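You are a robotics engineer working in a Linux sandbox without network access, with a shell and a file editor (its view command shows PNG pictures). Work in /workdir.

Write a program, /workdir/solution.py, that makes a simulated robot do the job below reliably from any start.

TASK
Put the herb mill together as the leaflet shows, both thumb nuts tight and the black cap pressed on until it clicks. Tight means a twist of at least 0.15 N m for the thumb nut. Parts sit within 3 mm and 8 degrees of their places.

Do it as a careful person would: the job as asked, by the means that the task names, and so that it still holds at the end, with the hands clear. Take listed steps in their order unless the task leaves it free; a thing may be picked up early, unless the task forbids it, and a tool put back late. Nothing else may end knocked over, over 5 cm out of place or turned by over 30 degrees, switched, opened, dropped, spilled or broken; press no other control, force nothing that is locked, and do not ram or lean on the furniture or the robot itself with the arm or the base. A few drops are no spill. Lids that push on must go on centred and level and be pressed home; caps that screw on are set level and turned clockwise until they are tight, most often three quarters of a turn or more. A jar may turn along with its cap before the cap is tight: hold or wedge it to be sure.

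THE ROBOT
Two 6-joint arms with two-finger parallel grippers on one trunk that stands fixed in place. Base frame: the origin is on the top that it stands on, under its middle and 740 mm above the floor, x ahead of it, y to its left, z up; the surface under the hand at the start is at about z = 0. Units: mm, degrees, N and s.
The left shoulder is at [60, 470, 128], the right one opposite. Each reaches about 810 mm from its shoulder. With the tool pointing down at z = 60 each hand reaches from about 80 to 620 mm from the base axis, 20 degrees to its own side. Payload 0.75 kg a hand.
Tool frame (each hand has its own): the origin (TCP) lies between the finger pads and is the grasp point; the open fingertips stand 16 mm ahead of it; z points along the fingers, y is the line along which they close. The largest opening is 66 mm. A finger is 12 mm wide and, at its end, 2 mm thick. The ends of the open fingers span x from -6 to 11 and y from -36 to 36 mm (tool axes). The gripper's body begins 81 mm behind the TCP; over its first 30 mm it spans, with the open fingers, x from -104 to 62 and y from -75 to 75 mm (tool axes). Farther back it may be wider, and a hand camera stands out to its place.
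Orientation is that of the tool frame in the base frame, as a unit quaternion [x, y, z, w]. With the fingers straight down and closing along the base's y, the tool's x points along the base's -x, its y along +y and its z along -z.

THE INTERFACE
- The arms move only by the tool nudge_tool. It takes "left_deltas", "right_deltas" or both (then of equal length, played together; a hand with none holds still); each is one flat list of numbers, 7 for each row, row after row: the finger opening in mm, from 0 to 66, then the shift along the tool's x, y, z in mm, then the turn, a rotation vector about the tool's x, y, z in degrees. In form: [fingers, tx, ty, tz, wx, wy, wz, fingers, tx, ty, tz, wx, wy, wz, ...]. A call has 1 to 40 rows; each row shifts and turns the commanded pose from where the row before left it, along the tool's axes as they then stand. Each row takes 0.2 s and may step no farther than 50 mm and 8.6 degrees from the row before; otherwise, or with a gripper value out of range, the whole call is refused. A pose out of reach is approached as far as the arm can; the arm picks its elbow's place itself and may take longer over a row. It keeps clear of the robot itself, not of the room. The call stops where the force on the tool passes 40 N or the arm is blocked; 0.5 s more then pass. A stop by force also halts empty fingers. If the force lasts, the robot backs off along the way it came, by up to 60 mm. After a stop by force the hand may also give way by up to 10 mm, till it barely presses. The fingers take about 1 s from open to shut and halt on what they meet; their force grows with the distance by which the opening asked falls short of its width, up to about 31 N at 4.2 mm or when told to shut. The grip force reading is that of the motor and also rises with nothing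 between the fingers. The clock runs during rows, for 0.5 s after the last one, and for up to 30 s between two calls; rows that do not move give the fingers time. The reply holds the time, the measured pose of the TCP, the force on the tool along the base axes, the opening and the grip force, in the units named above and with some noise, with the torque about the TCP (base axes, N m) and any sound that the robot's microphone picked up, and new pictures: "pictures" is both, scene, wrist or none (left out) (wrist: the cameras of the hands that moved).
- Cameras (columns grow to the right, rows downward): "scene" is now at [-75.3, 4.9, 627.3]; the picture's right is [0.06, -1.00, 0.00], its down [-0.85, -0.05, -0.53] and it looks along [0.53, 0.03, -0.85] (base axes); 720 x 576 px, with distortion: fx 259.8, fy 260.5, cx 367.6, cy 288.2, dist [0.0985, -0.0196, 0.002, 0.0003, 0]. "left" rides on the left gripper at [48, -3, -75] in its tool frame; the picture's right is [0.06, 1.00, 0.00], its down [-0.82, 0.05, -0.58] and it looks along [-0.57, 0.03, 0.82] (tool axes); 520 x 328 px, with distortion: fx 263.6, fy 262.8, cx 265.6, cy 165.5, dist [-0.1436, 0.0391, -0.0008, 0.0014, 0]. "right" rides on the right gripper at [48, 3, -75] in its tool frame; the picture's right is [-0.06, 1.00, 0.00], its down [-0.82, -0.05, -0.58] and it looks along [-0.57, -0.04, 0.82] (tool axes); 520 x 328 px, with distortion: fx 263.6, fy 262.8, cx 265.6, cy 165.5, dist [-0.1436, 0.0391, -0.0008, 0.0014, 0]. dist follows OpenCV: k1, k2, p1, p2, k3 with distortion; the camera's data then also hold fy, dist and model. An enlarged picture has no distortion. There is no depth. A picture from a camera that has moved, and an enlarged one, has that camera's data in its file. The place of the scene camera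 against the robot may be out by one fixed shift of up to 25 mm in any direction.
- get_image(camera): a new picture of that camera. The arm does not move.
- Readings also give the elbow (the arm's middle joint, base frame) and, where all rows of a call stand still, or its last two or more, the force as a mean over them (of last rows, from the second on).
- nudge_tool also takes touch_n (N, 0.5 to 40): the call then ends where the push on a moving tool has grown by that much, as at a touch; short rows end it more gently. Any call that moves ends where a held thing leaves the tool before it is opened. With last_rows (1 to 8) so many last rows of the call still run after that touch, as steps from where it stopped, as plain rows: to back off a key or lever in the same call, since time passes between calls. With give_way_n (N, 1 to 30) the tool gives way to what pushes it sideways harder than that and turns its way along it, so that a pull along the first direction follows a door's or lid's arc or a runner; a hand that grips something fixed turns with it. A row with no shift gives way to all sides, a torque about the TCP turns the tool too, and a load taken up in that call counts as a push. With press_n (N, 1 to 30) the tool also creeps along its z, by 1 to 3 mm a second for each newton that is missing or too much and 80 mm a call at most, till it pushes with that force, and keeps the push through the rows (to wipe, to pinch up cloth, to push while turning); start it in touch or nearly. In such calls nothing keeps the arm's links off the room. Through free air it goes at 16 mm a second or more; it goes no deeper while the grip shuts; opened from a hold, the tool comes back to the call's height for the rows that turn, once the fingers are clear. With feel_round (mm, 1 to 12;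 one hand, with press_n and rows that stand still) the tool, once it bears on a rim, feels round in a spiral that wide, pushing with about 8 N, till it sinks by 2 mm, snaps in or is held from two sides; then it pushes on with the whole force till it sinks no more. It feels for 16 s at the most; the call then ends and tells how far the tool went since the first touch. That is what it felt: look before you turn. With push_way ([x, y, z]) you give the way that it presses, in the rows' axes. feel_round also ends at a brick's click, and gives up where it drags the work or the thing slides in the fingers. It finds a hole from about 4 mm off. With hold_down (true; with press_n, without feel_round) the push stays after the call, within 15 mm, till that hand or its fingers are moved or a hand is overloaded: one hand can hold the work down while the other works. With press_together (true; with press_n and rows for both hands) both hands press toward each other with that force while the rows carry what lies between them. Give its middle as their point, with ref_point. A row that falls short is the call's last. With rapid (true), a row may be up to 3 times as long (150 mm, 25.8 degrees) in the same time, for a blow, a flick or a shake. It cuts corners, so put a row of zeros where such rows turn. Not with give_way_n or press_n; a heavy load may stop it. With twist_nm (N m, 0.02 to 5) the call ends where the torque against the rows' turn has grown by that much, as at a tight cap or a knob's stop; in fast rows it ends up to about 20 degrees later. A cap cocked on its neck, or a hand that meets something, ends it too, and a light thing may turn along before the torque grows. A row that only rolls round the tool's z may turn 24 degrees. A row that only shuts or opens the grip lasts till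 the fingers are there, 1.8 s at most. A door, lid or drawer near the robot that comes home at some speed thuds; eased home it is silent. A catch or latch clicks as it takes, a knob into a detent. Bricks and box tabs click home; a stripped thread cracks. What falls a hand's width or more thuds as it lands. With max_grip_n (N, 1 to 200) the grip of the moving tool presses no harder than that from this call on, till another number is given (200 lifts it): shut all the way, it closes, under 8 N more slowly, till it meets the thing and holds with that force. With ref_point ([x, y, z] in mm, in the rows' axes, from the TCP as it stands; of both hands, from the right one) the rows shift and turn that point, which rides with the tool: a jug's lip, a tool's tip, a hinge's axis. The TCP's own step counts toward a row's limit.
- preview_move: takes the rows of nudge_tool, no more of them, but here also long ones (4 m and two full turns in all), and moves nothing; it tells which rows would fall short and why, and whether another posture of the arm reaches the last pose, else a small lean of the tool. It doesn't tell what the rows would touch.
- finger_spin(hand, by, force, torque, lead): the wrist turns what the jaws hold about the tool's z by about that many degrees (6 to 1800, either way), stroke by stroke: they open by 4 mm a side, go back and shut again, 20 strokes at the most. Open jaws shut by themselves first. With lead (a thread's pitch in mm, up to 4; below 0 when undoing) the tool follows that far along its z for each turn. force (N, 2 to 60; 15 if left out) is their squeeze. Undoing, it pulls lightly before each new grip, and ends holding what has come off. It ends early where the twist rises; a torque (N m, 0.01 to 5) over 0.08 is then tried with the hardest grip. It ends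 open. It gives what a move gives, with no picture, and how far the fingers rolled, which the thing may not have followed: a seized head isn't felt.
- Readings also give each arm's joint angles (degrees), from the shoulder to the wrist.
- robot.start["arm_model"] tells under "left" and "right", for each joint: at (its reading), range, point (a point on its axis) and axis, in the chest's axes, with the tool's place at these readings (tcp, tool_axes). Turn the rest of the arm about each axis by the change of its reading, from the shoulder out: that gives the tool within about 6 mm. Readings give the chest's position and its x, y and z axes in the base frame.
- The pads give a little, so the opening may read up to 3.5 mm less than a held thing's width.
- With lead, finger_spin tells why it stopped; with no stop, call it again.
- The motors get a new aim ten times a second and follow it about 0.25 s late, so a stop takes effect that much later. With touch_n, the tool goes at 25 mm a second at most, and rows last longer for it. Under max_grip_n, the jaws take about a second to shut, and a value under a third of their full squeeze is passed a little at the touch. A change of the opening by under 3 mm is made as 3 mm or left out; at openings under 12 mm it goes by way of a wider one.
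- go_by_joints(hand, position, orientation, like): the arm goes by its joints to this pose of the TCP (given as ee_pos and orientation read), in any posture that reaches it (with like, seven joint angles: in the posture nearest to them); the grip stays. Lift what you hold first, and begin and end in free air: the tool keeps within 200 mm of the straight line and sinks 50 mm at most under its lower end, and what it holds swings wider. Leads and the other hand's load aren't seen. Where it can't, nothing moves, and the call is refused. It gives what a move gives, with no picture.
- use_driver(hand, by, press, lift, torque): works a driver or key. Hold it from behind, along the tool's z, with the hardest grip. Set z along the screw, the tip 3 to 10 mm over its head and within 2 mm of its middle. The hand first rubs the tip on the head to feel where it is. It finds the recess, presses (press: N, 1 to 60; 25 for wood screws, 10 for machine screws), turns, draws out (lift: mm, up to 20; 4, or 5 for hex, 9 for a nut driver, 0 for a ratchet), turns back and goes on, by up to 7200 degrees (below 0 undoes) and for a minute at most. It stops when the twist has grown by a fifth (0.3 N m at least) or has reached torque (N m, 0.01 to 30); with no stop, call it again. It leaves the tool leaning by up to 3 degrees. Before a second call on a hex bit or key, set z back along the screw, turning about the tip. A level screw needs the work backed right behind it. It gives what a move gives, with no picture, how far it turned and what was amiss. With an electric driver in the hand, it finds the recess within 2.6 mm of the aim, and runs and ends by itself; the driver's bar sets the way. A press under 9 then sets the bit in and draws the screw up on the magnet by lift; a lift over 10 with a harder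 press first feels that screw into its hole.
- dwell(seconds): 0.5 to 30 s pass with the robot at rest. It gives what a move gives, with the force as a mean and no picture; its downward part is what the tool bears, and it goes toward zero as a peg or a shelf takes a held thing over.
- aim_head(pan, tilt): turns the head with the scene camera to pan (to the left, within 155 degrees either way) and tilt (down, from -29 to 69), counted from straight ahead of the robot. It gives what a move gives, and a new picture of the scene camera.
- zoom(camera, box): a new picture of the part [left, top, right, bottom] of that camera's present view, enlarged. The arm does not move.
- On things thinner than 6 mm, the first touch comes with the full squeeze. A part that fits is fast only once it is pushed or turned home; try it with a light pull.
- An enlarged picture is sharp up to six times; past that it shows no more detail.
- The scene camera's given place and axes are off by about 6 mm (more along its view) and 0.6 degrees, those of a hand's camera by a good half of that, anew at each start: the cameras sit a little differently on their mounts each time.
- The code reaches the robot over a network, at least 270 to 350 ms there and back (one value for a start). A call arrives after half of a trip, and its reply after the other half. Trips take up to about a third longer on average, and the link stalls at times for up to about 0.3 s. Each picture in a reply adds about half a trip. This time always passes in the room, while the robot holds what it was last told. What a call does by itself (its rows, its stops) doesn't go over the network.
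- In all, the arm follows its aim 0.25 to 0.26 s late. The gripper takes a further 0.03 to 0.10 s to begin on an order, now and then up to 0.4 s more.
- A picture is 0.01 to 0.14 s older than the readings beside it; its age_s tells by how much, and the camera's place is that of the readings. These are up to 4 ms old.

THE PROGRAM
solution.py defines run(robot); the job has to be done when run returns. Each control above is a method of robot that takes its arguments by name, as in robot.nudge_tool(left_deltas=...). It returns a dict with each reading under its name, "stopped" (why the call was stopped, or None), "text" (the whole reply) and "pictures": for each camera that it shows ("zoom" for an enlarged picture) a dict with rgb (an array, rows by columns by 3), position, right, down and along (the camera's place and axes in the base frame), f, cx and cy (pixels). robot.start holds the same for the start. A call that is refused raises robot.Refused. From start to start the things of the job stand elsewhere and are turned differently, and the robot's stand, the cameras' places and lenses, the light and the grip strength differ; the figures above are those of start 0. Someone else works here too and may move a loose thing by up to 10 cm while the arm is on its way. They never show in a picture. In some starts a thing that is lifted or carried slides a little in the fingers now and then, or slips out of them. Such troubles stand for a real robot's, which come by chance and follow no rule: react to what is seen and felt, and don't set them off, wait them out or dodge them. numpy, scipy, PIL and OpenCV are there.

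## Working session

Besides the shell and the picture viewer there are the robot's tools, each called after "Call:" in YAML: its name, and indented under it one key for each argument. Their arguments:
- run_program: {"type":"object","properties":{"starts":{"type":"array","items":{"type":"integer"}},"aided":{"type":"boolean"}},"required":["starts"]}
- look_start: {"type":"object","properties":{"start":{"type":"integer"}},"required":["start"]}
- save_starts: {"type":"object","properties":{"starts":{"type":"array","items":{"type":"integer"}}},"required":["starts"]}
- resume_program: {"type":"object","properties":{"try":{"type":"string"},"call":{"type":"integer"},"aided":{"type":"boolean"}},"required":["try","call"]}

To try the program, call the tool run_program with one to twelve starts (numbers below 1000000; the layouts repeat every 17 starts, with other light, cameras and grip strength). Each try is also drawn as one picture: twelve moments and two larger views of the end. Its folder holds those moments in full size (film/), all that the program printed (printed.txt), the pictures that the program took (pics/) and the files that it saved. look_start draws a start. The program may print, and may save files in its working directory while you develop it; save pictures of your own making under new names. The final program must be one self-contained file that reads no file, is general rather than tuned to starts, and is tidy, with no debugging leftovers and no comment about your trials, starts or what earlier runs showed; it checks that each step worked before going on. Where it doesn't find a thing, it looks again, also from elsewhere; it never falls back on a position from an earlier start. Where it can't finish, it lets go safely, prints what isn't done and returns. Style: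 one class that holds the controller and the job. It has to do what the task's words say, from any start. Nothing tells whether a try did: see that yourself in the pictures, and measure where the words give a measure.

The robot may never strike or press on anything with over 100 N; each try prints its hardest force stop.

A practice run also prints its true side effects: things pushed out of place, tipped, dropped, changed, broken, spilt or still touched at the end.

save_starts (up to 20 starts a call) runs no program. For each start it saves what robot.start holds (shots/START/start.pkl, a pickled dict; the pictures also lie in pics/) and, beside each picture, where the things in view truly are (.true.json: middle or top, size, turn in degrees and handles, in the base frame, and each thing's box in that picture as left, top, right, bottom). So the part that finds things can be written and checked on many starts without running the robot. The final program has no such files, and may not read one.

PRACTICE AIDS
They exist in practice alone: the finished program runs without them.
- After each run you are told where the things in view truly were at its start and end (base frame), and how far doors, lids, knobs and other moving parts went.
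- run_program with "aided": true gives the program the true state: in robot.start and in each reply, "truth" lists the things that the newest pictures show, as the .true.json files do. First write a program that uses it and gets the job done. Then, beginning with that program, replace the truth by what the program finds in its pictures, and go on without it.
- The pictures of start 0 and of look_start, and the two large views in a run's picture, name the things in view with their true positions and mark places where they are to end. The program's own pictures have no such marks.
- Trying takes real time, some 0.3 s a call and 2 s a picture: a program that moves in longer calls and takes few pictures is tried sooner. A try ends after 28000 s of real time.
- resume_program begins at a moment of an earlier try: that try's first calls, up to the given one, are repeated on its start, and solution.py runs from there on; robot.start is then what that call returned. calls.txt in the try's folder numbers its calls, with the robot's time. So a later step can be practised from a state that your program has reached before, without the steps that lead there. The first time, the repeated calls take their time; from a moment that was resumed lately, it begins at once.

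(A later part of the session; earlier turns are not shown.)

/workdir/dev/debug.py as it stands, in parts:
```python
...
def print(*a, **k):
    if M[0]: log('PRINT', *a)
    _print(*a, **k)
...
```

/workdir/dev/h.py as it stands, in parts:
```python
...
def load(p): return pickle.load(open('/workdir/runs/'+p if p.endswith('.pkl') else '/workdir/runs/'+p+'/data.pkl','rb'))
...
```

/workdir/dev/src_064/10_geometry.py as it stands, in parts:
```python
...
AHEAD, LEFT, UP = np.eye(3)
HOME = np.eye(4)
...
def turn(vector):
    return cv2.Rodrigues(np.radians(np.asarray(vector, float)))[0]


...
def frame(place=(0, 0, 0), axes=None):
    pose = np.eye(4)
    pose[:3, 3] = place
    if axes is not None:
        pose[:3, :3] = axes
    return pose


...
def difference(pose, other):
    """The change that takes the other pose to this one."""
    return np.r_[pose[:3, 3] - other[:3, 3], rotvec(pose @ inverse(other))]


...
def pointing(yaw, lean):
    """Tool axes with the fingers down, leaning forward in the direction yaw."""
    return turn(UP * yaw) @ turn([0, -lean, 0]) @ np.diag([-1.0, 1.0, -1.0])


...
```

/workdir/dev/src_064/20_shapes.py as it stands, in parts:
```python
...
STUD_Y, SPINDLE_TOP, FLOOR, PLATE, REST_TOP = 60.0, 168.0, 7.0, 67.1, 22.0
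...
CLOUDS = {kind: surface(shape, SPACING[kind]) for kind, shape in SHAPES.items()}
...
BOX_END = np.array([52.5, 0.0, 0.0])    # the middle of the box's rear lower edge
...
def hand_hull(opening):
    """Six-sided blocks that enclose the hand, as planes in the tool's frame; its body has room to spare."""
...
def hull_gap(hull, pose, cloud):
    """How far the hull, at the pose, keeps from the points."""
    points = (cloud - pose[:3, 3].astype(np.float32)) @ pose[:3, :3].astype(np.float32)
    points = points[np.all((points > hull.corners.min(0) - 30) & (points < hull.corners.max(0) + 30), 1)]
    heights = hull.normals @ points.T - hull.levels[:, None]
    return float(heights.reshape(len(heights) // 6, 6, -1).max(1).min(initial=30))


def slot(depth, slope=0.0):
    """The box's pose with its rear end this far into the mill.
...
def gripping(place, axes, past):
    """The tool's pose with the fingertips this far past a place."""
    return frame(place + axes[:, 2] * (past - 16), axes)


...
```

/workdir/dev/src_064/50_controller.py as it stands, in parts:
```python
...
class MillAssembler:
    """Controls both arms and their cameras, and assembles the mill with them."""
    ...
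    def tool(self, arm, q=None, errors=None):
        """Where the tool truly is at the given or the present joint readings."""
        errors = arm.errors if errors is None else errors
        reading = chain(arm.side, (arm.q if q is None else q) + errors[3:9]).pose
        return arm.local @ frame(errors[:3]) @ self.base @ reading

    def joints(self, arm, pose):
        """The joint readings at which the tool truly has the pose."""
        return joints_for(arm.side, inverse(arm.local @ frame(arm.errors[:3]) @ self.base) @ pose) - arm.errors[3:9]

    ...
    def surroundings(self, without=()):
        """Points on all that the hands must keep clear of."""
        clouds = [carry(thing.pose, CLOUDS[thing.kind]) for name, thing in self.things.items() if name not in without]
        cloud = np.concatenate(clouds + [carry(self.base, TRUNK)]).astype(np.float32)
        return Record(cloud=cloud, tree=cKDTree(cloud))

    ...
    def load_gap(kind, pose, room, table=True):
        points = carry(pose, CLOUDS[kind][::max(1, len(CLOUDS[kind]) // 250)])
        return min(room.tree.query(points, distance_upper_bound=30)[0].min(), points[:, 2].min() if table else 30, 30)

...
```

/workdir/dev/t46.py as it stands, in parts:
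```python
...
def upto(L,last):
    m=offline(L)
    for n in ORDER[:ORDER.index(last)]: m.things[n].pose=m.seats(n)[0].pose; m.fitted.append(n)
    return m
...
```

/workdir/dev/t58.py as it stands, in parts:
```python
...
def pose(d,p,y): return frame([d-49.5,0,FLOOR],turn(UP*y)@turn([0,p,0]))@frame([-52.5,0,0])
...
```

```bash
cd /workdir/dev; cat t69.py t70.py h.py t46.py; cat debug.py | head -150; cat x15.py x11.py
```

```text
from t46 import *
import sys,time
for off in map(float,sys.argv[1:]):
  m=upto(8,'box'); a=m.arms[0]; a.errors[3]=-off; t=time.time(); s='off %.1f:'%off
  S=m.box_seats('box'); E=m.holds('box',S,grasps('box'))
  for e in E[:3]: s+=' [y%.0f lean %.0f s%.1f d%d c%.0f]'%(carry(e.grasp.pose,UP*12)[1],180-slant(e.grasp.pose),e.seat.slope,e.seat.depth,e.cost)
  if E:
    p=m.best_hold('box',E,m.things['box'].pose,m.surroundings(['box']))
    if not p:
      try: r=m.plan_relay('box',E); s+=' relay %s %.0f %s'%(r.arm.side,r.cost,brief(r.seat.pose)); p=m.best_hold('box',E,r.seat.pose,m.surroundings(['box']))
      except Trouble: s+=' NORELAY'
    s+=' direct' if p else ' no direct'
  for d in (24,36,70):
    try: arm,w=m.plan_push('box',d); s+='\n   push %d'%d+' %s %s '%tuple(m.joints(arm,w(x)).round() for x in (d,86))+str([round(m.gap(arm,m.joints(arm,w(x)),m.surroundings(['box']),0),1) for x in np.linspace(d-6,87,8)])
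    except Trouble: s+='\n   NOPUSH %d'%d
  print(s,'%.0fs'%(time.time()-t),flush=True)
from t46 import *
m=upto(8,'box'); a=m.arms[0]; m.cramped=True; room=m.surroundings(['box'])
names=['f1','f2','base','rail']*2+['cam','back','wrist']
def parts(hull,pose,cloud):
    p=(cloud-pose[:3,3].astype(np.float32))@pose[:3,:3].astype(np.float32)
    h=(hull.normals@p.T-hull.levels[:,None]).reshape(11,6,-1).max(1); g=h.min(1); at=cloud[h.argmin(1)]
    return [(names[i],round(float(g[i]),1),at[i].round().tolist()) for i in np.argsort(g)[:2]]
for lim in (75.9,74.9,73.9):
 print('LIM',lim)
 for d in (87,75,60,45,30):
  R=[]
  for back, lean, roll in product(range(-4, 33, 1), (21,24,27,30, 33, 36,39,42), (-32,-24,-16,-8, 0, 8,16)):
    ax=turn([0, back, 0]) @ pointing(-90, lean) @ turn(UP * roll); T=slot(d)@gripping(KNOB+[-5,0,0],ax,-3)
    if not lim-1.2<m.joints(a,T)[0]<lim+.4: continue
    T=slot(d)@touching_knob(ax,6); q=m.joints(a,T)
    if q[0]<lim: R.append((hull_gap(hand_hull(0),T,room.cloud),(back,lean,roll),q,T))
  for g,k,q,T in sorted(R,key=lambda r:-r[0])[:2]: print(' ',d,k,q.round(1),parts(hand_hull(0),T,room.cloud))
# offline helper: from h import *
import sys; sys.path.insert(0,'/workdir/dev')
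exec(open('/workdir/dev/mill.py').read()); exec(open('/workdir/dev/debug.py').read())
from mont import mont
def load(p): return pickle.load(open('/workdir/runs/'+p if p.endswith('.pkl') else '/workdir/runs/'+p+'/data.pkl','rb'))
import glob
class Fake:
    Refused=Exception
def offline(layout):
    """a controller with true things, no robot"""
    D=load(glob.glob('/workdir/runs/01[89]_start%d'%layout)[0].split('/')[-1]); r=Fake(); r.start=pickle.load(open('/workdir/shots/%d/start.pkl'%layout,'rb'))
    m=MillAssembler(r); m.base=frame(np.r_[-mill_xy(D['base']),0]); m.things=dict(mill=Record(kind='mill',pose=HOME),**true_things(D['truth0'],D['base']))
    m.things.setdefault('spindle rest',Record(kind='rest',pose=frame([70,-160,0]))); m.things.setdefault('leaflet',Record(kind='leaflet',pose=frame([287,0,0])))
    for a in m.arms: a.q=PARKED.copy()
    return m
from h import *
def upto(L,last):
    m=offline(L)
    for n in ORDER[:ORDER.index(last)]: m.things[n].pose=m.seats(n)[0].pose; m.fitted.append(n)
    return m
if __name__=='__main__':
  for name in ('collar','second nut'):
    m=upto(8,name); room=m.surroundings([name]); print(name,m.things[name].pose[:3,3]); k=KIND[name]
    for g in grasps(k,True):
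        best=[]
        for a in m.arms:
            for t in twins(k):
                T=m.things[name].pose@t@g.pose; q=m.joints(a,T)
                if within_limits(q): best.append((round(m.clearance(a,q,room,g.opening),1),round(float(m.awkwardness(a,[T],g.opening,room)),1),a.side[0],q.round().tolist()))
        print('lean %.0f'%(180-slant(g.pose)),'cam %.1f'%g.pose[2,0],'cost %.1f'%g.cost,sorted(best,reverse=True)[:2])
# ---- development only
import pickle, time, traceback, json, os
from PIL import Image
np.set_printoptions(precision=2, suppress=True, linewidth=200)
LOG = None
def log(*a):
    global LOG
    if LOG is None: LOG = open('log.txt', 'a')
    LOG.write(' '.join(map(str, a)) + '\n'); LOG.flush()
def draw(view, items, scale=1):
    im = cv2.resize(view.rgb, None, fx=scale, fy=scale, interpolation=cv2.INTER_CUBIC)
    for k, (cam, s, T, others) in enumerate(items):
        i = outline(view, cam, s, T, others)
        for u, v in (project(view, carry(inverse(cam) @ T, s.points[i])) + .5) * scale - .5:
            im[int(round(v)), int(round(u))] = [(255, 0, 255), (0, 255, 255), (255, 255, 0)][k % 3]
    return im
class Debug(MillAssembler):
    n = 0; lastview = None; snapped = False
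    def call(self, control, **k):
        r = super().call(control, **k); self.n += 1
        if 'truth' in r: self.state['truth'] = r['truth']
        odd = [l for l in r['text'].split('\n') if not l.startswith(('clock', 'left_', 'right_', 'chest', 'head pan', 'left joints', 'right joints')) and not (l.startswith('stops so far'))]
        if control not in ('zoom', 'get_image', 'aim_head') and odd: log('  #%d' % self.n, control, ' | '.join(odd)[:400])
        return r
    def look(self, *a, **k):
        v = super().look(*a, **k); v.n = self.n; return v
    def show(self, tag, view, items):
        Image.fromarray(draw(view, items)).save(f'o{view.n:04d}_{tag}.jpg', quality=88)
    def keep(self, name, **k):
        pickle.dump(k, open(name + '.pkl', 'wb'))
def slim(v):
    return {k: x for k, x in vars(v).items() if k not in ('tone', 'maps', 'screens', 'depth')}
def fat(d):
    v = Record(**d); v.tone = np.log(cv2.GaussianBlur(v.rgb.astype(np.float32), (0, 0), 0.9) + 25); v.maps = {}; v.screens = []; v.depth = None; return v
KINDS = {'mill box': 'box', 'burr spindle': 'spindle', 'burr ring': 'ring', 'mill hopper': 'hopper', 'hopper lid': 'lid', 'setting collar': 'collar',
         'crank handle': 'crank', 'thumb nut': 'nut', 'spindle cap': 'cap', 'spindle rest': 'rest', 'leaflet': 'leaflet'}
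def mill_xy(base):
    p = inverse(base)[:2, 3]
    return np.array(min([(350, 30), (350, 80), (300, 30), (300, 80), (200, 80), (200, 30), (250, 30), (250, 80)], key=lambda c: norm(p - c)), float)
def true_things(truth, base):
    out = {}; c = mill_xy(base)
    for t in (truth['things'] if isinstance(truth, dict) else truth):
        kind = KINDS.get(t['name'])
        if not kind: continue
        yaw = t['yaw'] + {'box': 90, 'leaflet': 90}.get(kind, 0)
        pose = upright([t['centre'][0] - c[0], t['centre'][1] - c[1], t['foot_top_z'][0]], yaw)
        if kind == 'crank': pose = pose @ frame([-29.5, 0, 0])
        name = {'nut': 'first nut', 'rest': 'spindle rest'}.get(kind, kind); name = name if name not in out else {'nut': 'second nut'}.get(kind, kind + '2')
        out[name] = Record(kind=kind, pose=pose, tilt=t.get('tilt'))
    return out
def brief(T): return '%s t%.1f y%.1f' % (np.array2string(T[:3, 3], precision=1), slant(T), heading(T[:3, 0]))
import sys
_refine, _resect, M = refine, resect, [None]
def _tag():
    f = sys._getframe(2)
    return (f.f_back or f if f.f_code.co_name[0] == '<' else f).f_code.co_name
def refine(view, kind, pose, others, *a, **k):
    f = _refine(view, kind, pose, others, *a, **k); tag = _tag(); m = M[0]
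    if m and hasattr(view, 'n') and tag not in ('search', 'recognise', 'find_leaflet') and tag[0] != '<':
        m.show(tag, view, [(view.pose, SHAPES[kind], f.pose, others)])
        T = true_things(m.state.get('truth') or [], m.base); T = [t for t in T.values() if t.kind == kind]
        t = min(T, key=lambda t: norm(t.pose[:3, 3] - f.pose[:3, 3])) if T else None
        log(' #%d' % m.n, tag, kind, 'q %.2f/%.2f' % (f.quality, f.share), brief(f.pose), '| true %s t%s y%.0f' % (t.pose[:3, 3].round(), t.tilt, heading(t.pose[:3, 0])) if t else '')
    return f
def resect(view, camera, shape, reach, others=(), *a, **k):
    f = _resect(view, camera, shape, reach, others, *a, **k); tag = _tag(); m = M[0]
    if m and tag == 'orient':
        m.show(tag, view, [(f.pose, shape, HOME, others)]); log(' #%d' % m.n, tag, 'q %.2f' % f.quality, difference(f.pose, view.pose))
    return f
def _truth(self, *names):
    T = true_things(self.state.get('truth') or [], self.base)
    log('   truth', {k: '%s yaw %.0f tilt %s' % (t.pose[:3, 3], heading(t.pose[:3, 0]), t.tilt) for k, t in T.items() if k in names})
def _state(self, arm, tag=''):
    s = self.state; p = arm.side + '_'; f = lambda a: np.array2string(np.asarray(a, float), precision=1)
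    log(' #%d' % self.n, tag, 't%.0f' % s['clock'], brief(self.load(arm)) if arm.held else 'tool ' + f(self.tool(arm)[:3, 3]), 'F', f(s[p + 'contact_force']), 'Mz %.2f' % s[p + 'ft_torque'][2], 'w', self.width(arm), 'lag', f(joints_for(arm.side, arm.aim) - arm.q))
    self.save(str(self.n), True)
def _save(self, tag, quiet=False):
    d = {k: v for k, v in vars(self).items() if k not in ('robot', 'state', 'lenses', 'nudge', 'assemble')}; d['lenses'] = {k: Record(f=v.f, c=v.c, size=v.size, dist=v.dist, pose=v.pose) for k, v in self.lenses.items()}
    os.makedirs('st', exist_ok=True); pickle.dump(d, open('st/%s.pkl' % tag, 'wb'))
    if not quiet: log('=== checkpoint', tag, 'call', self.n, 'clock', self.state['clock'], 'cpu %.0f' % time.process_time())
def restore(cls, robot, *paths):
    import glob
    def far(p):
        d = pickle.load(open(p, 'rb'))
        return sum(norm(chain(a.side, a.q).pose[:3, 3] - robot.start[a.side + '_ee_pos']) for a in d['arms'])
    path = min((f for p in paths for f in glob.glob('/workdir/runs/' + p + '.pkl')), key=far)[14:-4]; log('restored', path)
    m = cls.__new__(cls); vars(m).update(pickle.load(open('/workdir/runs/' + path + '.pkl', 'rb'))); m.robot = robot; m.state = robot.start; M[0] = m; vars(m).setdefault("glances", []); return m
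Debug.truth, Debug.tell, Debug.save = _truth, _state, _save
def _traced(name):
    def f(self, arm, *a, **k):
        r = getattr(MillAssembler, name)(self, arm, *a, **k)
        if hasattr(self, 'lenses'): self.tell(arm, name)
        return r
    setattr(Debug, name, f)
for _n in ('bring', 'settle', 'bear', 'let_go', 'descend'): _traced(_n)
def _grasp(self, name, plan):
    log('PLAN', name, plan.arm.side, 'cost %.1f' % plan.cost, 'lean %.0f' % (180 - slant(plan.grasp.pose)), 'to', plan.seat.pose[:3, 3].round(), 'w', plan.grasp.width, [self.joints(plan.arm, T @ plan.grasp.pose).round() for T in (self.things[name].pose, plan.seat.pose)])
    MillAssembler.grasp(self, name, plan)
Debug.grasp = _grasp
def _init(self, robot): MillAssembler.__init__(self, robot); M[0] = self
Debug.__init__ = _init
def prepare(robot):
    m = Debug(robot); m.find_mill(); m.survey(); log('missing', m.missing(), {k: round(float(t.quality), 2) for k, t in m.things.items() if k != 'mill'})
    for arm in m.arms: m.calibrate(arm); log(arm.side, arm.errors); m.park(arm)
    m.find_all(); log('missing', m.missing()); m.ready = True; m.save('ready'); return m
_print = print
def print(*a, **k):
    if M[0]: log('PRINT', *a)
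    _print(*a, **k)
def _fit_part(self, name, again):
    if name == 'spindle' and not again: log('missing', self.missing(), [a.errors for a in self.arms]); self.ready = True; self.save('ready')
    try: MillAssembler.fit_part(self, name, again)
    except (ValueError, LookupError): log(traceback.format_exc()); raise
    self.save(name.replace(' ', '_'))
def _search(self, coarse, fine, *a):
    before = set(self.things); MillAssembler.search(self, coarse, fine, *a); T = true_things(self.state.get('truth') or [], self.base)
    if 'ready' in vars(self):
        for k in set(self.things) - before:
            f = self.things[k]; t = min([t for t in T.values() if t.kind == f.kind], key=lambda t: norm(t.pose[:3, 3] - f.pose[:3, 3]), default=None)
            log(' #%d FOUND' % self.n, k, 'by hand' if fine.screens else 'by head', 'q %.2f/%.2f' % (f.quality, f.share), brief(f.pose), '| true %s t%s y%.0f' % (t.pose[:3, 3].round(), t.tilt, heading(t.pose[:3, 0])) if t else '')
            fine.n = self.n; self.show('found_' + f.kind, fine, [(fine.pose, SHAPES[f.kind], f.pose, fine.screens)])
Debug.search = _search
def _take_stock(self, name):
    self.save('trouble%d' % self.n); MillAssembler.take_stock(self, name)
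    log('STOCK', {k: brief(self.things[k].pose) for k in self.loose()}, 'missing', self.missing()); self.save('stock%d' % self.n)
Debug.fit_part, Debug.take_stock = _fit_part, _take_stock
def go(m, names=None):
    try:
        if names is not None: m.assemble = lambda: [m.persist('fit the ' + n, partial(m.fit_part, n)) for n in names if n not in m.fitted]
        m.work(); m.look(None); log('END', [(t['name'], t['centre'], t['yaw'], t.get('tilt')) for t in (lambda t: t['things'] if isinstance(t, dict) else t)(m.state.get('truth') or [])])
    except Exception: log(traceback.format_exc()); print('EXC')
def _follow(self, arm, path, push=None, **k):
    MillAssembler.follow(self, arm, path, push, **k)
    if push is not None and push[0]: log(' #%d' % self.n, 'push %.1f' % push[0], 'tip', carry(self.tool(arm), UP * 16).round(1), 'F', self.state[arm.side + '_contact_force'], 'q', arm.q.round())
Debug.follow = _follow
def _roll(self, arm, rows, **k):
    r = MillAssembler.roll(self, arm, rows, **k)
    if k: log(' #%d' % self.n, 'twist Mz %.2f' % self.state[arm.side + '_ft_torque'][2], 'lag %.2f' % (joints_for(arm.side, arm.aim) - arm.q)[5], 'grip', self.state[arm.side + '_finger_force'], 'STOP' if r else '')
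    return r
Debug.roll = _roll
def run(robot):
    m=restore(Debug,robot,'058_start61/st/trouble84','058_start64/st/trouble287'); m.n=0
    name=[n for n in ORDER if n not in m.fitted][0]
    try: m.persist('fit '+name,lambda again: m.fit_part(name,True)); print('FITTED',name)
    except Trouble as t: print(t)
    except Exception: log(traceback.format_exc()); print('EXC')
    m.clear_hands(); m.look(None)
def run(robot):
    m=prepare(robot); go(m,['box'])
```

```bash
cd /workdir/dev; cat > t72.py <<'E'
from h import *
names=['f1','f2','base','rail']*2+['cam','back','wrist']
def parts(hull,pose,cloud,n=3):
    p=(cloud-pose[:3,3].astype(np.float32))@pose[:3,:3].astype(np.float32)
    h=(hull.normals@p.T-hull.levels[:,None]).reshape(11,6,-1).max(1); g=h.min(1); at=cloud[h.argmin(1)]
    return [(names[i],round(float(g[i]),1),at[i].round().tolist(),p[h.argmin(1)[i]].round().tolist()) for i in np.argsort(g)[:n]]
if __name__=='__main__':
 for run,calls in (('064_start127',(669,678,679,697,714,723,725,790,795,840,841)),('064_start93',(591,592,652,668,669))):
  for c in calls:
    m=MillAssembler.__new__(MillAssembler); vars(m).update(load('%s/st/%d.pkl'%(run,c))); a=m.arms[0]
    room=m.surroundings(); T=m.tool(a)
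    print(run,c,a.q.round(),T[:3,3].round(1),T[:3,2].round(2),T[:3,1].round(2),parts(hand_hull(7),T,room.cloud),'box',round(m.load_gap('box',m.load(a),room),1), 'loc',difference(a.local,HOME).round(1))
E
python3 t72.py
```

```text
064_start127 669 [ 69.   1. 133.  64.  45. 100.] [-124.6   25.7   88.6] [-0.52 -0.55 -0.66] [-0.85  0.27  0.45] [('rail', -2.6, [-17.0, 33.0, 126.0], [24.0, -74.0, -84.0]), ('base', 25.0, [-54.0, 76.0, 67.0], [-48.0, -57.0, -50.0]), ('wrist', 27.7, [-26.0, 26.0, 126.0], [29.0, -68.0, -75.0])] box 6.6 loc [ 0.7 -0.5  0.8 -0.1 -0.1 -0. ]
064_start127 678 [ 68.   0. 133.  64.  45. 101.] [-120.5   25.1   92. ] [-0.5  -0.56 -0.66] [-0.86  0.26  0.44] [('rail', -1.6, [-14.0, 34.0, 126.0], [21.0, -75.0, -81.0]), ('base', 23.5, [-54.0, 76.0, 67.0], [-50.0, -55.0, -46.0]), ('wrist', 28.5, [-22.0, 30.0, 126.0], [24.0, -69.0, -74.0])] box 3.8 loc [ 0.7 -0.5  0.8 -0.1 -0.1 -0. ]
064_start127 679 [ 68.   1. 133.  64.  45. 100.] [-121.3   25.9   87.4] [-0.51 -0.55 -0.66] [-0.85  0.26  0.45] [('rail', -2.8, [-14.0, 34.0, 124.0], [24.0, -73.0, -84.0]), ('base', 22.3, [-54.0, 76.0, 67.0], [-47.0, -54.0, -49.0]), ('wrist', 25.9, [-22.0, 26.0, 127.0], [31.0, -67.0, -77.0])] box 0.8 loc [ 0.7 -0.5  0.8 -0.1 -0.1 -0. ]
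064_start127 697 [ 69.   0. 132.  60.  45. 104.] [-121.3   29.    89.8] [-0.5  -0.52 -0.69] [-0.86  0.26  0.43] [('rail', -1.4, [-14.0, 34.0, 126.0], [22.0, -76.0, -81.0]), ('base', 24.2, [-54.0, 76.0, 67.0], [-48.0, -56.0, -43.0]), ('wrist', 28.7, [-6.0, 7.0, 172.0], [71.0, -70.0, -104.0])] box 0.9 loc [ 0.7 -0.5  0.8 -0.1 -0.1 -0. ]
064_start127 714 [ 69.  -0. 131.  60.  45. 106.] [-121.3   24.    96. ] [-0.5  -0.53 -0.68] [-0.86  0.25  0.44] [('rail', 0.2, [-14.0, 34.0, 126.0], [16.0, -77.0, -79.0]), ('base', 26.6, [-54.0, 76.0, 67.0], [-55.0, -58.0, -42.0]), ('wrist', 28.4, [-9.0, 2.0, 172.0], [70.0, -69.0, -97.0])] box 5.4 loc [ 0.7 -0.5  0.8 -0.1 -0.1 -0. ]
064_start127 723 [ 69.   1. 129.  56.  46. 110.] [-120.2   23.3   92.9] [-0.5  -0.5  -0.71] [-0.86  0.23  0.44] [('rail', -2.3, [-14.0, 34.0, 126.0], [15.0, -75.0, -82.0]), ('wrist', 25.1, [-9.0, 2.0, 172.0], [67.0, -66.0, -102.0]), ('base', 25.8, [-54.0, 72.0, 67.0], [-51.0, -57.0, -39.0])] box 2.9 loc [ 0.7 -0.5  0.8 -0.1 -0.1 -0. ]
064_start127 725 [ 69.   1. 129.  57.  46. 110.] [-121.    23.6   93.2] [-0.5  -0.5  -0.71] [-0.86  0.24  0.45] [('rail', -1.8, [-14.0, 34.0, 126.0], [15.0, -75.0, -82.0]), ('wrist', 25.5, [-9.0, 2.0, 172.0], [68.0, -67.0, -102.0]), ('base', 26.2, [-54.0, 76.0, 67.0], [-54.0, -57.0, -41.0])] box 3.4 loc [ 0.7 -0.5  0.8 -0.1 -0.1 -0. ]
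064_start127 790 [ 69.   1. 132.  64.  44. 101.] [-124.5   20.7   90.9] [-0.51 -0.55 -0.66] [-0.86  0.28  0.43] [('rail', -3.2, [-19.0, 31.0, 126.0], [18.0, -73.0, -82.0]), ('base', 25.1, [-54.0, 72.0, 67.0], [-51.0, -57.0, -48.0]), ('wrist', 27.3, [-26.0, 26.0, 126.0], [22.0, -68.0, -76.0])] box 8.1 loc [0. 0. 0. 0. 0. 0.]
064_start127 795 [ 70.   2. 131.  62.  44. 102.] [-125.3   21.7   83.2] [-0.51 -0.52 -0.69] [-0.86  0.27  0.43] [('rail', -6.0, [-19.0, 31.0, 126.0], [21.0, -71.0, -88.0]), ('base', 22.8, [-54.0, 76.0, 67.0], [-51.0, -53.0, -53.0]), ('wrist', 24.0, [-28.0, 24.0, 126.0], [26.0, -65.0, -79.0])] box 1.2 loc [0. 0. 0. 0. 0. 0.]
064_start127 840 [ 69.   0. 133.  62.  43. 101.] [-118.5   30.1   82.5] [-0.48 -0.54 -0.69] [-0.88  0.26  0.41] [('rail', -1.4, [-11.0, 35.0, 124.0], [25.0, -76.0, -83.0]), ('base', 19.5, [-54.0, 76.0, 67.0], [-43.0, -51.0, -45.0]), ('wrist', 26.9, [-22.0, 30.0, 126.0], [30.0, -67.0, -76.0])] box 1.1 loc [0. 0. 0. 0. 0. 0.]
064_start127 841 [ 69.   1. 131.  60.  44. 105.] [-119.4   22.8   88.1] [-0.49 -0.53 -0.69] [-0.87  0.24  0.43] [('rail', -4.0, [-14.0, 34.0, 126.0], [18.0, -73.0, -83.0]), ('base', 22.6, [-54.0, 72.0, 67.0], [-48.0, -54.0, -43.0]), ('wrist', 26.0, [-6.0, 7.0, 172.0], [68.0, -67.0, -106.0])] box 3.5 loc [0. 0. 0. 0. 0. 0.]
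064_start93 591 [ 69.   1. 132.  64.  45. 102.] [-124.7   22.8   89.1] [-0.51 -0.55 -0.66] [-0.86  0.26  0.45] [('rail', -3.8, [-19.0, 31.0, 126.0], [22.0, -72.0, -83.0]), ('base', 25.0, [-54.0, 76.0, 67.0], [-51.0, -57.0, -51.0]), ('wrist', 26.7, [-26.0, 26.0, 126.0], [26.0, -67.0, -76.0])] box 5.7 loc [ 0.2 -1.7  0.6 -0.3 -0.1  0. ]
064_start93 592 [ 69.   2. 132.  64.  45. 102.] [-123.9   23.2   82.9] [-0.52 -0.54 -0.67] [-0.85  0.25  0.46] [('rail', -3.8, [-16.0, 32.0, 119.0], [23.0, -73.0, -84.0]), ('base', 22.2, [-54.0, 76.0, 67.0], [-46.0, -54.0, -54.0]), ('wrist', 22.6, [-26.0, 26.0, 126.0], [31.0, -63.0, -80.0])] box 0.4 loc [ 0.2 -1.7  0.6 -0.3 -0.1  0. ]
064_start93 652 [ 68.   1. 133.  63.  45. 102.] [-123.8   29.5   83.5] [-0.52 -0.53 -0.67] [-0.85  0.25  0.46] [('rail', -0.1, [-14.0, 33.0, 119.0], [26.0, -77.0, -83.0]), ('base', 23.9, [-54.0, 76.0, 67.0], [-42.0, -55.0, -50.0]), ('wrist', 25.4, [-24.0, 28.0, 126.0], [33.0, -66.0, -79.0])] box 1.3 loc [ 0.7 -2.2  0.9 -0.3 -0.2 -0.3]
064_start93 668 [ 69.   1. 133.  63.  45. 102.] [-125.8   30.    83.1] [-0.51 -0.53 -0.68] [-0.86  0.26  0.44] [('rail', 0.1, [-19.0, 31.0, 119.0], [26.0, -76.0, -80.0]), ('base', 25.0, [-54.0, 76.0, 67.0], [-43.0, -56.0, -50.0]), ('wrist', 26.8, [-26.0, 26.0, 126.0], [33.0, -68.0, -78.0])] box 1.2 loc [ 0.7 -2.2  0.9 -0.3 -0.2 -0.3]
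064_start93 669 [ 69.   2. 130.  61.  46. 105.] [-123.3   21.    87.9] [-0.51 -0.52 -0.68] [-0.85  0.25  0.46] [('rail', -6.1, [-17.0, 33.0, 126.0], [19.0, -71.0, -87.0]), ('base', 24.0, [-54.0, 76.0, 67.0], [-52.0, -55.0, -50.0]), ('wrist', 24.7, [-26.0, 26.0, 126.0], [24.0, -65.0, -78.0])] box 3.4 loc [ 0.7 -2.2  0.9 -0.3 -0.2 -0.3]
```

```bash
cd /workdir/runs; ls 064_start127/film 064_start93/film; grep -n -E "^(72[0-6]|84[0-6]) " 064_start127/calls.txt | cut -c1-200
```

```text
064_start127/film:
00_0s.png
01_56s.png
02_119s.png
03_209s.png
04_339s.png
05_533s.png
06_733s.png
07_957s.png
08_1179s.png
09_1456s.png
10_1796s.png
11_2005s.png

064_start93/film:
00_0s.png
01_52s.png
02_116s.png
03_168s.png
04_275s.png
05_451s.png
06_710s.png
07_945s.png
08_1178s.png
09_1376s.png
10_1693s.png
11_1971s.png
720:720 1584.6 s nudge_tool
721:721 1585.8 s nudge_tool
722:722 1587.0 s nudge_tool
723:723 1588.2 s nudge_tool
724:724 1589.7 s nudge_tool
725:725 1590.7 s go_by_joints
726:726 1592.1 s nudge_tool
840:840 1767.3 s nudge_tool
841:841 1769.3 s nudge_tool
842:842 1769.6 s zoom
843:843 1770.2 s zoom
844:844 1771.7 s nudge_tool
845:845 1773.0 s nudge_tool
846:846 1774.1 s nudge_tool
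```

```bash
cd /workdir/dev; cat > t73.py <<'E'
from t46 import *
from t72 import parts
m=upto(8,'box'); a=m.arms[0]; m.cramped=True; room=m.surroundings(['box'])
def pose(d,th,ps,y=0,z=0): return frame([d-49.5,y,FLOOR+z],turn(UP*-ps)@turn([0,th,0]))@frame(-BOX_END)
def fits(d,th,ps):
    t,p=np.radians(th),np.radians(ps)
    okv = d+38*np.sin(t)+29*np.sin(p)<0 or 38/np.cos(t)+(d+29*np.sin(p))*np.tan(t)<=40.6
    dd=d+38*np.sin(t)
    okh = dd+26*np.sin(p)<0 or 58/np.cos(p)+max(dd-6,0)*np.tan(p)<=60.0
    return okv and okh
H=hand_hull(7)
for gy,lean in product((0,14,20),(35,42,49,56,63)):
    G=None
    for yaw,s in product((90,270),(1,-1)):
        g=gripping([-31.4,gy,34.5],pointing(yaw,s*lean),4)
        if g[1,2]<0 and abs(m.joints(a,slot(20)@g)[5])<168 and g[2,0]>0: G=g
    if G is None: print('none',gy,lean); continue
    own=hull_gap(hand_hull(20),G,CLOUDS['box'].astype(np.float32))
    s='gy %d lean %d own %.1f:'%(gy,lean,own)
    for d in (-30,-20,-12,-6,0,4,8,12,16,24):
        best=(-99,)
        for th,ps in product(np.arange(0,31,1.5),np.arange(0,25,1.5)):
            if not fits(d,th,ps): continue
            T=pose(d,th,ps)@G; q=m.joints(a,T)
            if q[0]>75.5 or q[4]<9 or abs(q[3])>135: continue
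            g=hull_gap(H,T,room.cloud)
            if g>best[0]: best=(g,th,ps,q)
        s+='\n    d%d '%d+('-' if best[0]==-99 else 'gap %.1f th %.1f ps %.1f q %s'%(best[:3]+(best[3].round(),)))
    print(s,flush=True)
E
time python3 t73.py
```

```text
gy 0 lean 35 own 1.6:
    d-30 gap 20.4 th 10.5 ps 24.0 q [ 75.  -2. 135.  53.  36. 103.]
    d-20 gap 17.7 th 7.5 ps 24.0 q [ 75.  -2. 136.  53.  34. 101.]
    d-12 gap 6.4 th 12.0 ps 13.5 q [ 75.  -2. 134.  54.  31. 112.]
    d-6 gap 5.3 th 10.5 ps 13.5 q [ 75.  -2. 134.  53.  30. 112.]
    d0 gap 4.7 th 9.0 ps 13.5 q [ 75.  -2. 135.  53.  29. 111.]
    d4 gap 3.5 th 10.5 ps 9.0 q [ 75.  -2. 134.  53.  28. 116.]
    d8 -
    d12 -
    d16 -
    d24 -
gy 0 lean 42 own 1.1:
    d-30 gap 17.5 th 7.5 ps 24.0 q [ 75.  -3. 141.  73.  32.  82.]
    d-20 gap 17.8 th 3.0 ps 24.0 q [ 75.  -3. 143.  77.  27.  75.]
    d-12 gap 18.2 th 3.0 ps 21.0 q [ 75.  -3. 142.  78.  25.  76.]
    d-6 gap 10.2 th 9.0 ps 12.0 q [ 75.  -3. 140.  77.  24.  89.]
    d0 gap 10.0 th 6.0 ps 13.5 q [ 75.  -3. 141.  78.  23.  84.]
    d4 gap 9.6 th 6.0 ps 12.0 q [ 75.  -3. 141.  79.  22.  85.]
    d8 gap 7.1 th 7.5 ps 9.0 q [ 75.  -2. 140.  79.  21.  88.]
    d12 gap 6.4 th 7.5 ps 7.5 q [ 75.  -2. 140.  79.  20.  89.]
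    d16 -
    d24 -
gy 0 lean 49 own 0.3:
    d-30 gap 11.3 th 16.5 ps 10.5 q [ 75.  -3. 144.  99.  30.  75.]
    d-20 gap 12.0 th 12.0 ps 12.0 q [ 75.  -2. 144. 101.  28.  68.]
    d-12 gap 13.2 th 16.5 ps 4.5 q [ 75.  -2. 143. 105.  26.  73.]
    d-6 gap 13.1 th 6.0 ps 13.5 q [ 75.  -2. 146. 106.  26.  57.]
    d0 gap 13.7 th 7.5 ps 10.5 q [ 75.  -2. 145. 107.  25.  59.]
    d4 gap 13.8 th 3.0 ps 13.5 q [ 75.  -1. 146. 111.  25.  50.]
    d8 gap 13.8 th 4.5 ps 10.5 q [ 75.  -1. 146. 112.  24.  52.]
    d12 gap 13.2 th 6.0 ps 7.5 q [ 75.  -1. 145. 114.  22.  54.]
    d16 gap 12.8 th 6.0 ps 6.0 q [ 75.  -1. 145. 116.  21.  53.]
    d24 -
gy 0 lean 56 own -2.6:
    d-30 gap 9.3 th 22.5 ps 4.5 q [ 75.  -1. 147. 123.  34.  60.]
    d-20 gap 10.3 th 24.0 ps 0.0 q [ 75.  -1. 147. 128.  33.  59.]
    d-12 gap 10.5 th 22.5 ps 0.0 q [ 74.  -1. 147. 127.  33.  58.]
    d-6 gap 11.1 th 19.5 ps 0.0 q [ 75.  -1. 147. 131.  31.  53.]
    d0 gap 11.6 th 18.0 ps 0.0 q [ 75.  -1. 147. 131.  31.  51.]
    d4 gap 11.5 th 13.5 ps 3.0 q [ 75.  -0. 148. 131.  31.  45.]
    d8 gap 11.8 th 6.0 ps 7.5 q [ 75.   1. 149. 135.  31.  33.]
    d12 gap 12.1 th 7.5 ps 6.0 q [ 74.   1. 149. 134.  31.  35.]
    d16 -
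    d24 -
gy 0 lean 63 own -3.1:
    d-30 gap 7.2 th 16.5 ps 10.5 q [ 75.   2. 152. 134.  44.  39.]
    d-20 gap 7.8 th 16.5 ps 9.0 q [ 74.   2. 151. 134.  44.  39.]
    d-12 gap 8.1 th 16.5 ps 7.5 q [ 73.   3. 151. 135.  43.  39.]
    d-6 gap 8.4 th 22.5 ps 3.0 q [ 72.   2. 150. 135.  43.  46.]
    d0 gap 8.6 th 16.5 ps 6.0 q [ 71.   3. 151. 135.  43.  39.]
    d4 gap 9.1 th 4.5 ps 13.5 q [ 70.   5. 152. 134.  46.  23.]
    d8 -
    d12 -
    d16 -
    d24 -
gy 14 lean 35 own -1.4:
    d-30 gap 24.2 th 7.5 ps 24.0 q [ 75.  -5. 138.  54.  33. 101.]
    d-20 gap 24.1 th 4.5 ps 24.0 q [ 75.  -5. 140.  54.  30.  98.]
    d-12 gap 23.0 th 1.5 ps 24.0 q [ 75.  -5. 141.  55.  27.  95.]
    d-6 gap 10.7 th 10.5 ps 10.5 q [ 75.  -4. 137.  54.  28. 114.]
    d0 gap 10.4 th 7.5 ps 12.0 q [ 75.  -4. 138.  53.  26. 111.]
    d4 gap 9.8 th 7.5 ps 10.5 q [ 75.  -4. 138.  53.  25. 113.]
    d8 gap 9.4 th 7.5 ps 9.0 q [ 75.  -4. 138.  52.  24. 114.]
    d12 gap 9.0 th 7.5 ps 7.5 q [ 75.  -4. 137.  52.  24. 116.]
    d16 -
    d24 -
gy 14 lean 42 own -1.9:
    d-30 gap 21.5 th 24.0 ps 0.0 q [ 75.  -5. 141.  82.  28. 103.]
    d-20 gap 22.5 th 3.0 ps 21.0 q [ 75.  -5. 145.  79.  25.  75.]
    d-12 gap 22.9 th 0.0 ps 21.0 q [ 75.  -5. 146.  83.  23.  69.]
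    d-6 gap 18.2 th 6.0 ps 13.5 q [ 75.  -5. 144.  79.  23.  83.]
    d0 gap 17.5 th 4.5 ps 13.5 q [ 75.  -5. 144.  81.  22.  80.]
    d4 gap 16.9 th 3.0 ps 13.5 q [ 75.  -5. 144.  83.  21.  78.]
    d8 gap 15.8 th 4.5 ps 10.5 q [ 75.  -4. 144.  82.  20.  82.]
    d12 gap 14.7 th 6.0 ps 7.5 q [ 75.  -4. 143.  82.  19.  85.]
    d16 gap 13.9 th 6.0 ps 6.0 q [ 75.  -4. 143.  83.  18.  86.]
    d24 -
gy 14 lean 49 own -2.2:
    d-30 gap 19.5 th 25.5 ps 0.0 q [ 75.  -5. 146. 105.  29.  81.]
    d-20 gap 20.8 th 22.5 ps 0.0 q [ 75.  -5. 146. 106.  27.  78.]
    d-12 gap 22.0 th 19.5 ps 0.0 q [ 75.  -5. 146. 108.  25.  74.]
    d-6 gap 22.1 th 16.5 ps 1.5 q [ 75.  -4. 146. 109.  25.  71.]
    d0 gap 22.9 th 3.0 ps 12.0 q [ 75.  -4. 149. 115.  24.  47.]
    d4 gap 23.1 th 1.5 ps 12.0 q [ 75.  -3. 149. 118.  23.  43.]
    d8 gap 23.4 th 0.0 ps 12.0 q [ 75.  -3. 150. 121.  23.  39.]
    d12 gap 18.3 th 3.0 ps 9.0 q [ 75.  -3. 148. 118.  23.  46.]
    d16 gap 15.7 th 4.5 ps 6.0 q [ 75.  -3. 148. 120.  21.  48.]
    d24 gap 13.0 th 4.5 ps 4.5 q [ 75.  -3. 147. 121.  21.  47.]
gy 14 lean 56 own -2.4:
    d-30 gap 18.5 th 12.0 ps 12.0 q [ 75.  -3. 152. 123.  34.  46.]
    d-20 gap 19.6 th 12.0 ps 9.0 q [ 75.  -3. 151. 127.  33.  44.]
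    d-12 gap 20.6 th 16.5 ps 3.0 q [ 75.  -3. 150. 130.  32.  49.]
    d-6 gap 21.4 th 16.5 ps 1.5 q [ 75.  -3. 150. 132.  31.  48.]
    d0 gap 21.8 th 10.5 ps 4.5 q [ 75.  -2. 151. 135.  31.  39.]
    d4 gap 21.6 th 4.5 ps 9.0 q [ 74.  -1. 152. 134.  33.  30.]
    d8 gap 21.1 th 1.5 ps 12.0 q [ 72.  -0. 153. 132.  34.  26.]
    d12 gap 18.3 th 3.0 ps 9.0 q [ 73.  -0. 152. 135.  33.  27.]
    d16 gap 14.5 th 6.0 ps 6.0 q [ 73.  -1. 151. 134.  32.  32.]
    d24 -
gy 14 lean 63 own -2.5:
    d-30 gap 17.4 th 15.0 ps 10.5 q [ 74.   1. 154. 135.  45.  36.]
    d-20 gap 17.9 th 6.0 ps 15.0 q [ 73.   3. 156. 134.  47.  24.]
    d-12 gap 18.3 th 18.0 ps 6.0 q [ 72.   1. 153. 135.  44.  40.]
    d-6 gap 18.5 th 12.0 ps 9.0 q [ 71.   2. 154. 135.  45.  32.]
    d0 gap 18.8 th 9.0 ps 10.5 q [ 70.   3. 154. 134.  46.  29.]
    d4 gap 18.7 th 3.0 ps 13.5 q [ 69.   4. 155. 135.  47.  20.]
    d8 gap 14.4 th 9.0 ps 9.0 q [ 69.   3. 154. 135.  45.  28.]
    d12 -
    d16 -
    d24 -
gy 20 lean 35 own -2.2:
    d-30 gap 26.1 th 6.0 ps 24.0 q [ 75.  -6. 140.  54.  32.  99.]
    d-20 gap 27.2 th 3.0 ps 24.0 q [ 75.  -6. 141.  55.  29.  96.]
    d-12 gap 26.1 th 0.0 ps 24.0 q [ 75.  -6. 143.  56.  26.  93.]
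    d-6 gap 14.9 th 7.5 ps 13.5 q [ 75.  -5. 139.  54.  27. 109.]
    d0 gap 13.6 th 6.0 ps 13.5 q [ 75.  -5. 140.  53.  26. 108.]
    d4 gap 13.7 th 4.5 ps 13.5 q [ 75.  -5. 140.  53.  24. 108.]
    d8 gap 11.7 th 9.0 ps 6.0 q [ 75.  -5. 138.  52.  24. 118.]
    d12 gap 11.4 th 7.5 ps 7.5 q [ 75.  -5. 139.  52.  24. 115.]
    d16 -
    d24 -
gy 20 lean 42 own -2.2:
    d-30 gap 24.8 th 24.0 ps 0.0 q [ 75.  -6. 142.  82.  28. 103.]
    d-20 gap 25.7 th 0.0 ps 22.5 q [ 75.  -6. 147.  83.  24.  68.]
    d-12 gap 26.3 th 1.5 ps 19.5 q [ 75.  -6. 146.  82.  24.  72.]
    d-6 gap 20.4 th 6.0 ps 13.5 q [ 74.  -6. 145.  79.  24.  83.]
    d0 gap 20.7 th 3.0 ps 13.5 q [ 75.  -6. 146.  83.  21.  77.]
    d4 gap 21.0 th 1.5 ps 13.5 q [ 75.  -5. 146.  86.  19.  74.]
    d8 gap 18.2 th 4.5 ps 10.5 q [ 75.  -5. 145.  82.  20.  81.]
    d12 gap 16.6 th 6.0 ps 7.5 q [ 75.  -5. 144.  82.  20.  85.]
    d16 gap 15.7 th 6.0 ps 6.0 q [ 75.  -5. 144.  83.  18.  85.]
    d24 gap 13.4 th 4.5 ps 4.5 q [ 75.  -5. 144.  86.  16.  83.]
gy 20 lean 49 own -2.1:
    d-30 gap 23.5 th 24.0 ps 0.0 q [ 75.  -6. 147. 107.  28.  79.]
    d-20 gap 24.7 th 1.5 ps 18.0 q [ 75.  -5. 151. 110.  27.  46.]
    d-12 gap 25.6 th 16.5 ps 3.0 q [ 75.  -6. 147. 107.  26.  71.]
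    d-6 gap 26.0 th 6.0 ps 10.5 q [ 75.  -5. 149. 111.  24.  54.]
    d0 gap 26.9 th 0.0 ps 13.5 q [ 75.  -4. 151. 119.  24.  39.]
    d4 gap 25.6 th 0.0 ps 13.5 q [ 74.  -4. 151. 118.  25.  40.]
    d8 gap 23.4 th 0.0 ps 12.0 q [ 75.  -4. 151. 120.  24.  39.]
    d12 gap 20.8 th 1.5 ps 9.0 q [ 75.  -4. 150. 122.  22.  41.]
    d16 gap 17.6 th 4.5 ps 6.0 q [ 75.  -4. 149. 119.  22.  48.]
    d24 gap 15.3 th 4.5 ps 3.0 q [ 75.  -4. 148. 125.  20.  45.]
gy 20 lean 56 own -2.2:
    d-30 gap 22.7 th 25.5 ps 0.0 q [ 75.  -4. 151. 128.  34.  60.]
    d-20 gap 23.9 th 22.5 ps 0.0 q [ 75.  -4. 151. 129.  33.  56.]
    d-12 gap 25.0 th 18.0 ps 1.5 q [ 75.  -4. 151. 131.  32.  50.]
    d-6 gap 25.5 th 12.0 ps 4.5 q [ 75.  -3. 152. 133.  31.  41.]
    d0 gap 25.7 th 3.0 ps 10.5 q [ 74.  -2. 154. 135.  33.  27.]
    d4 gap 25.5 th 0.0 ps 13.5 q [ 72.  -1. 154. 132.  35.  24.]
    d8 gap 23.4 th 0.0 ps 12.0 q [ 73.  -1. 154. 134.  35.  23.]
    d12 gap 19.5 th 3.0 ps 9.0 q [ 73.  -1. 153. 134.  33.  28.]
    d16 gap 16.8 th 6.0 ps 6.0 q [ 72.  -2. 152. 134.  32.  32.]
    d24 -
gy 20 lean 63 own -2.2:
    d-30 gap 21.3 th 10.5 ps 13.5 q [ 73.   1. 156. 134.  46.  30.]
    d-20 gap 22.0 th 15.0 ps 9.0 q [ 72.   0. 155. 134.  45.  36.]
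    d-12 gap 22.9 th 6.0 ps 13.5 q [ 71.   2. 156. 134.  47.  24.]
    d-6 gap 22.8 th 4.5 ps 13.5 q [ 70.   3. 156. 135.  47.  21.]
    d0 gap 22.4 th 4.5 ps 13.5 q [ 68.   3. 156. 133.  48.  22.]
    d4 gap 21.2 th 3.0 ps 13.5 q [ 68.   4. 156. 134.  48.  20.]
    d8 gap 17.0 th 9.0 ps 9.0 q [ 68.   2. 155. 134.  46.  28.]
    d12 -
    d16 -
    d24 -
real	0m17.766s
user	0m34.212s
sys	0m0.163s
```

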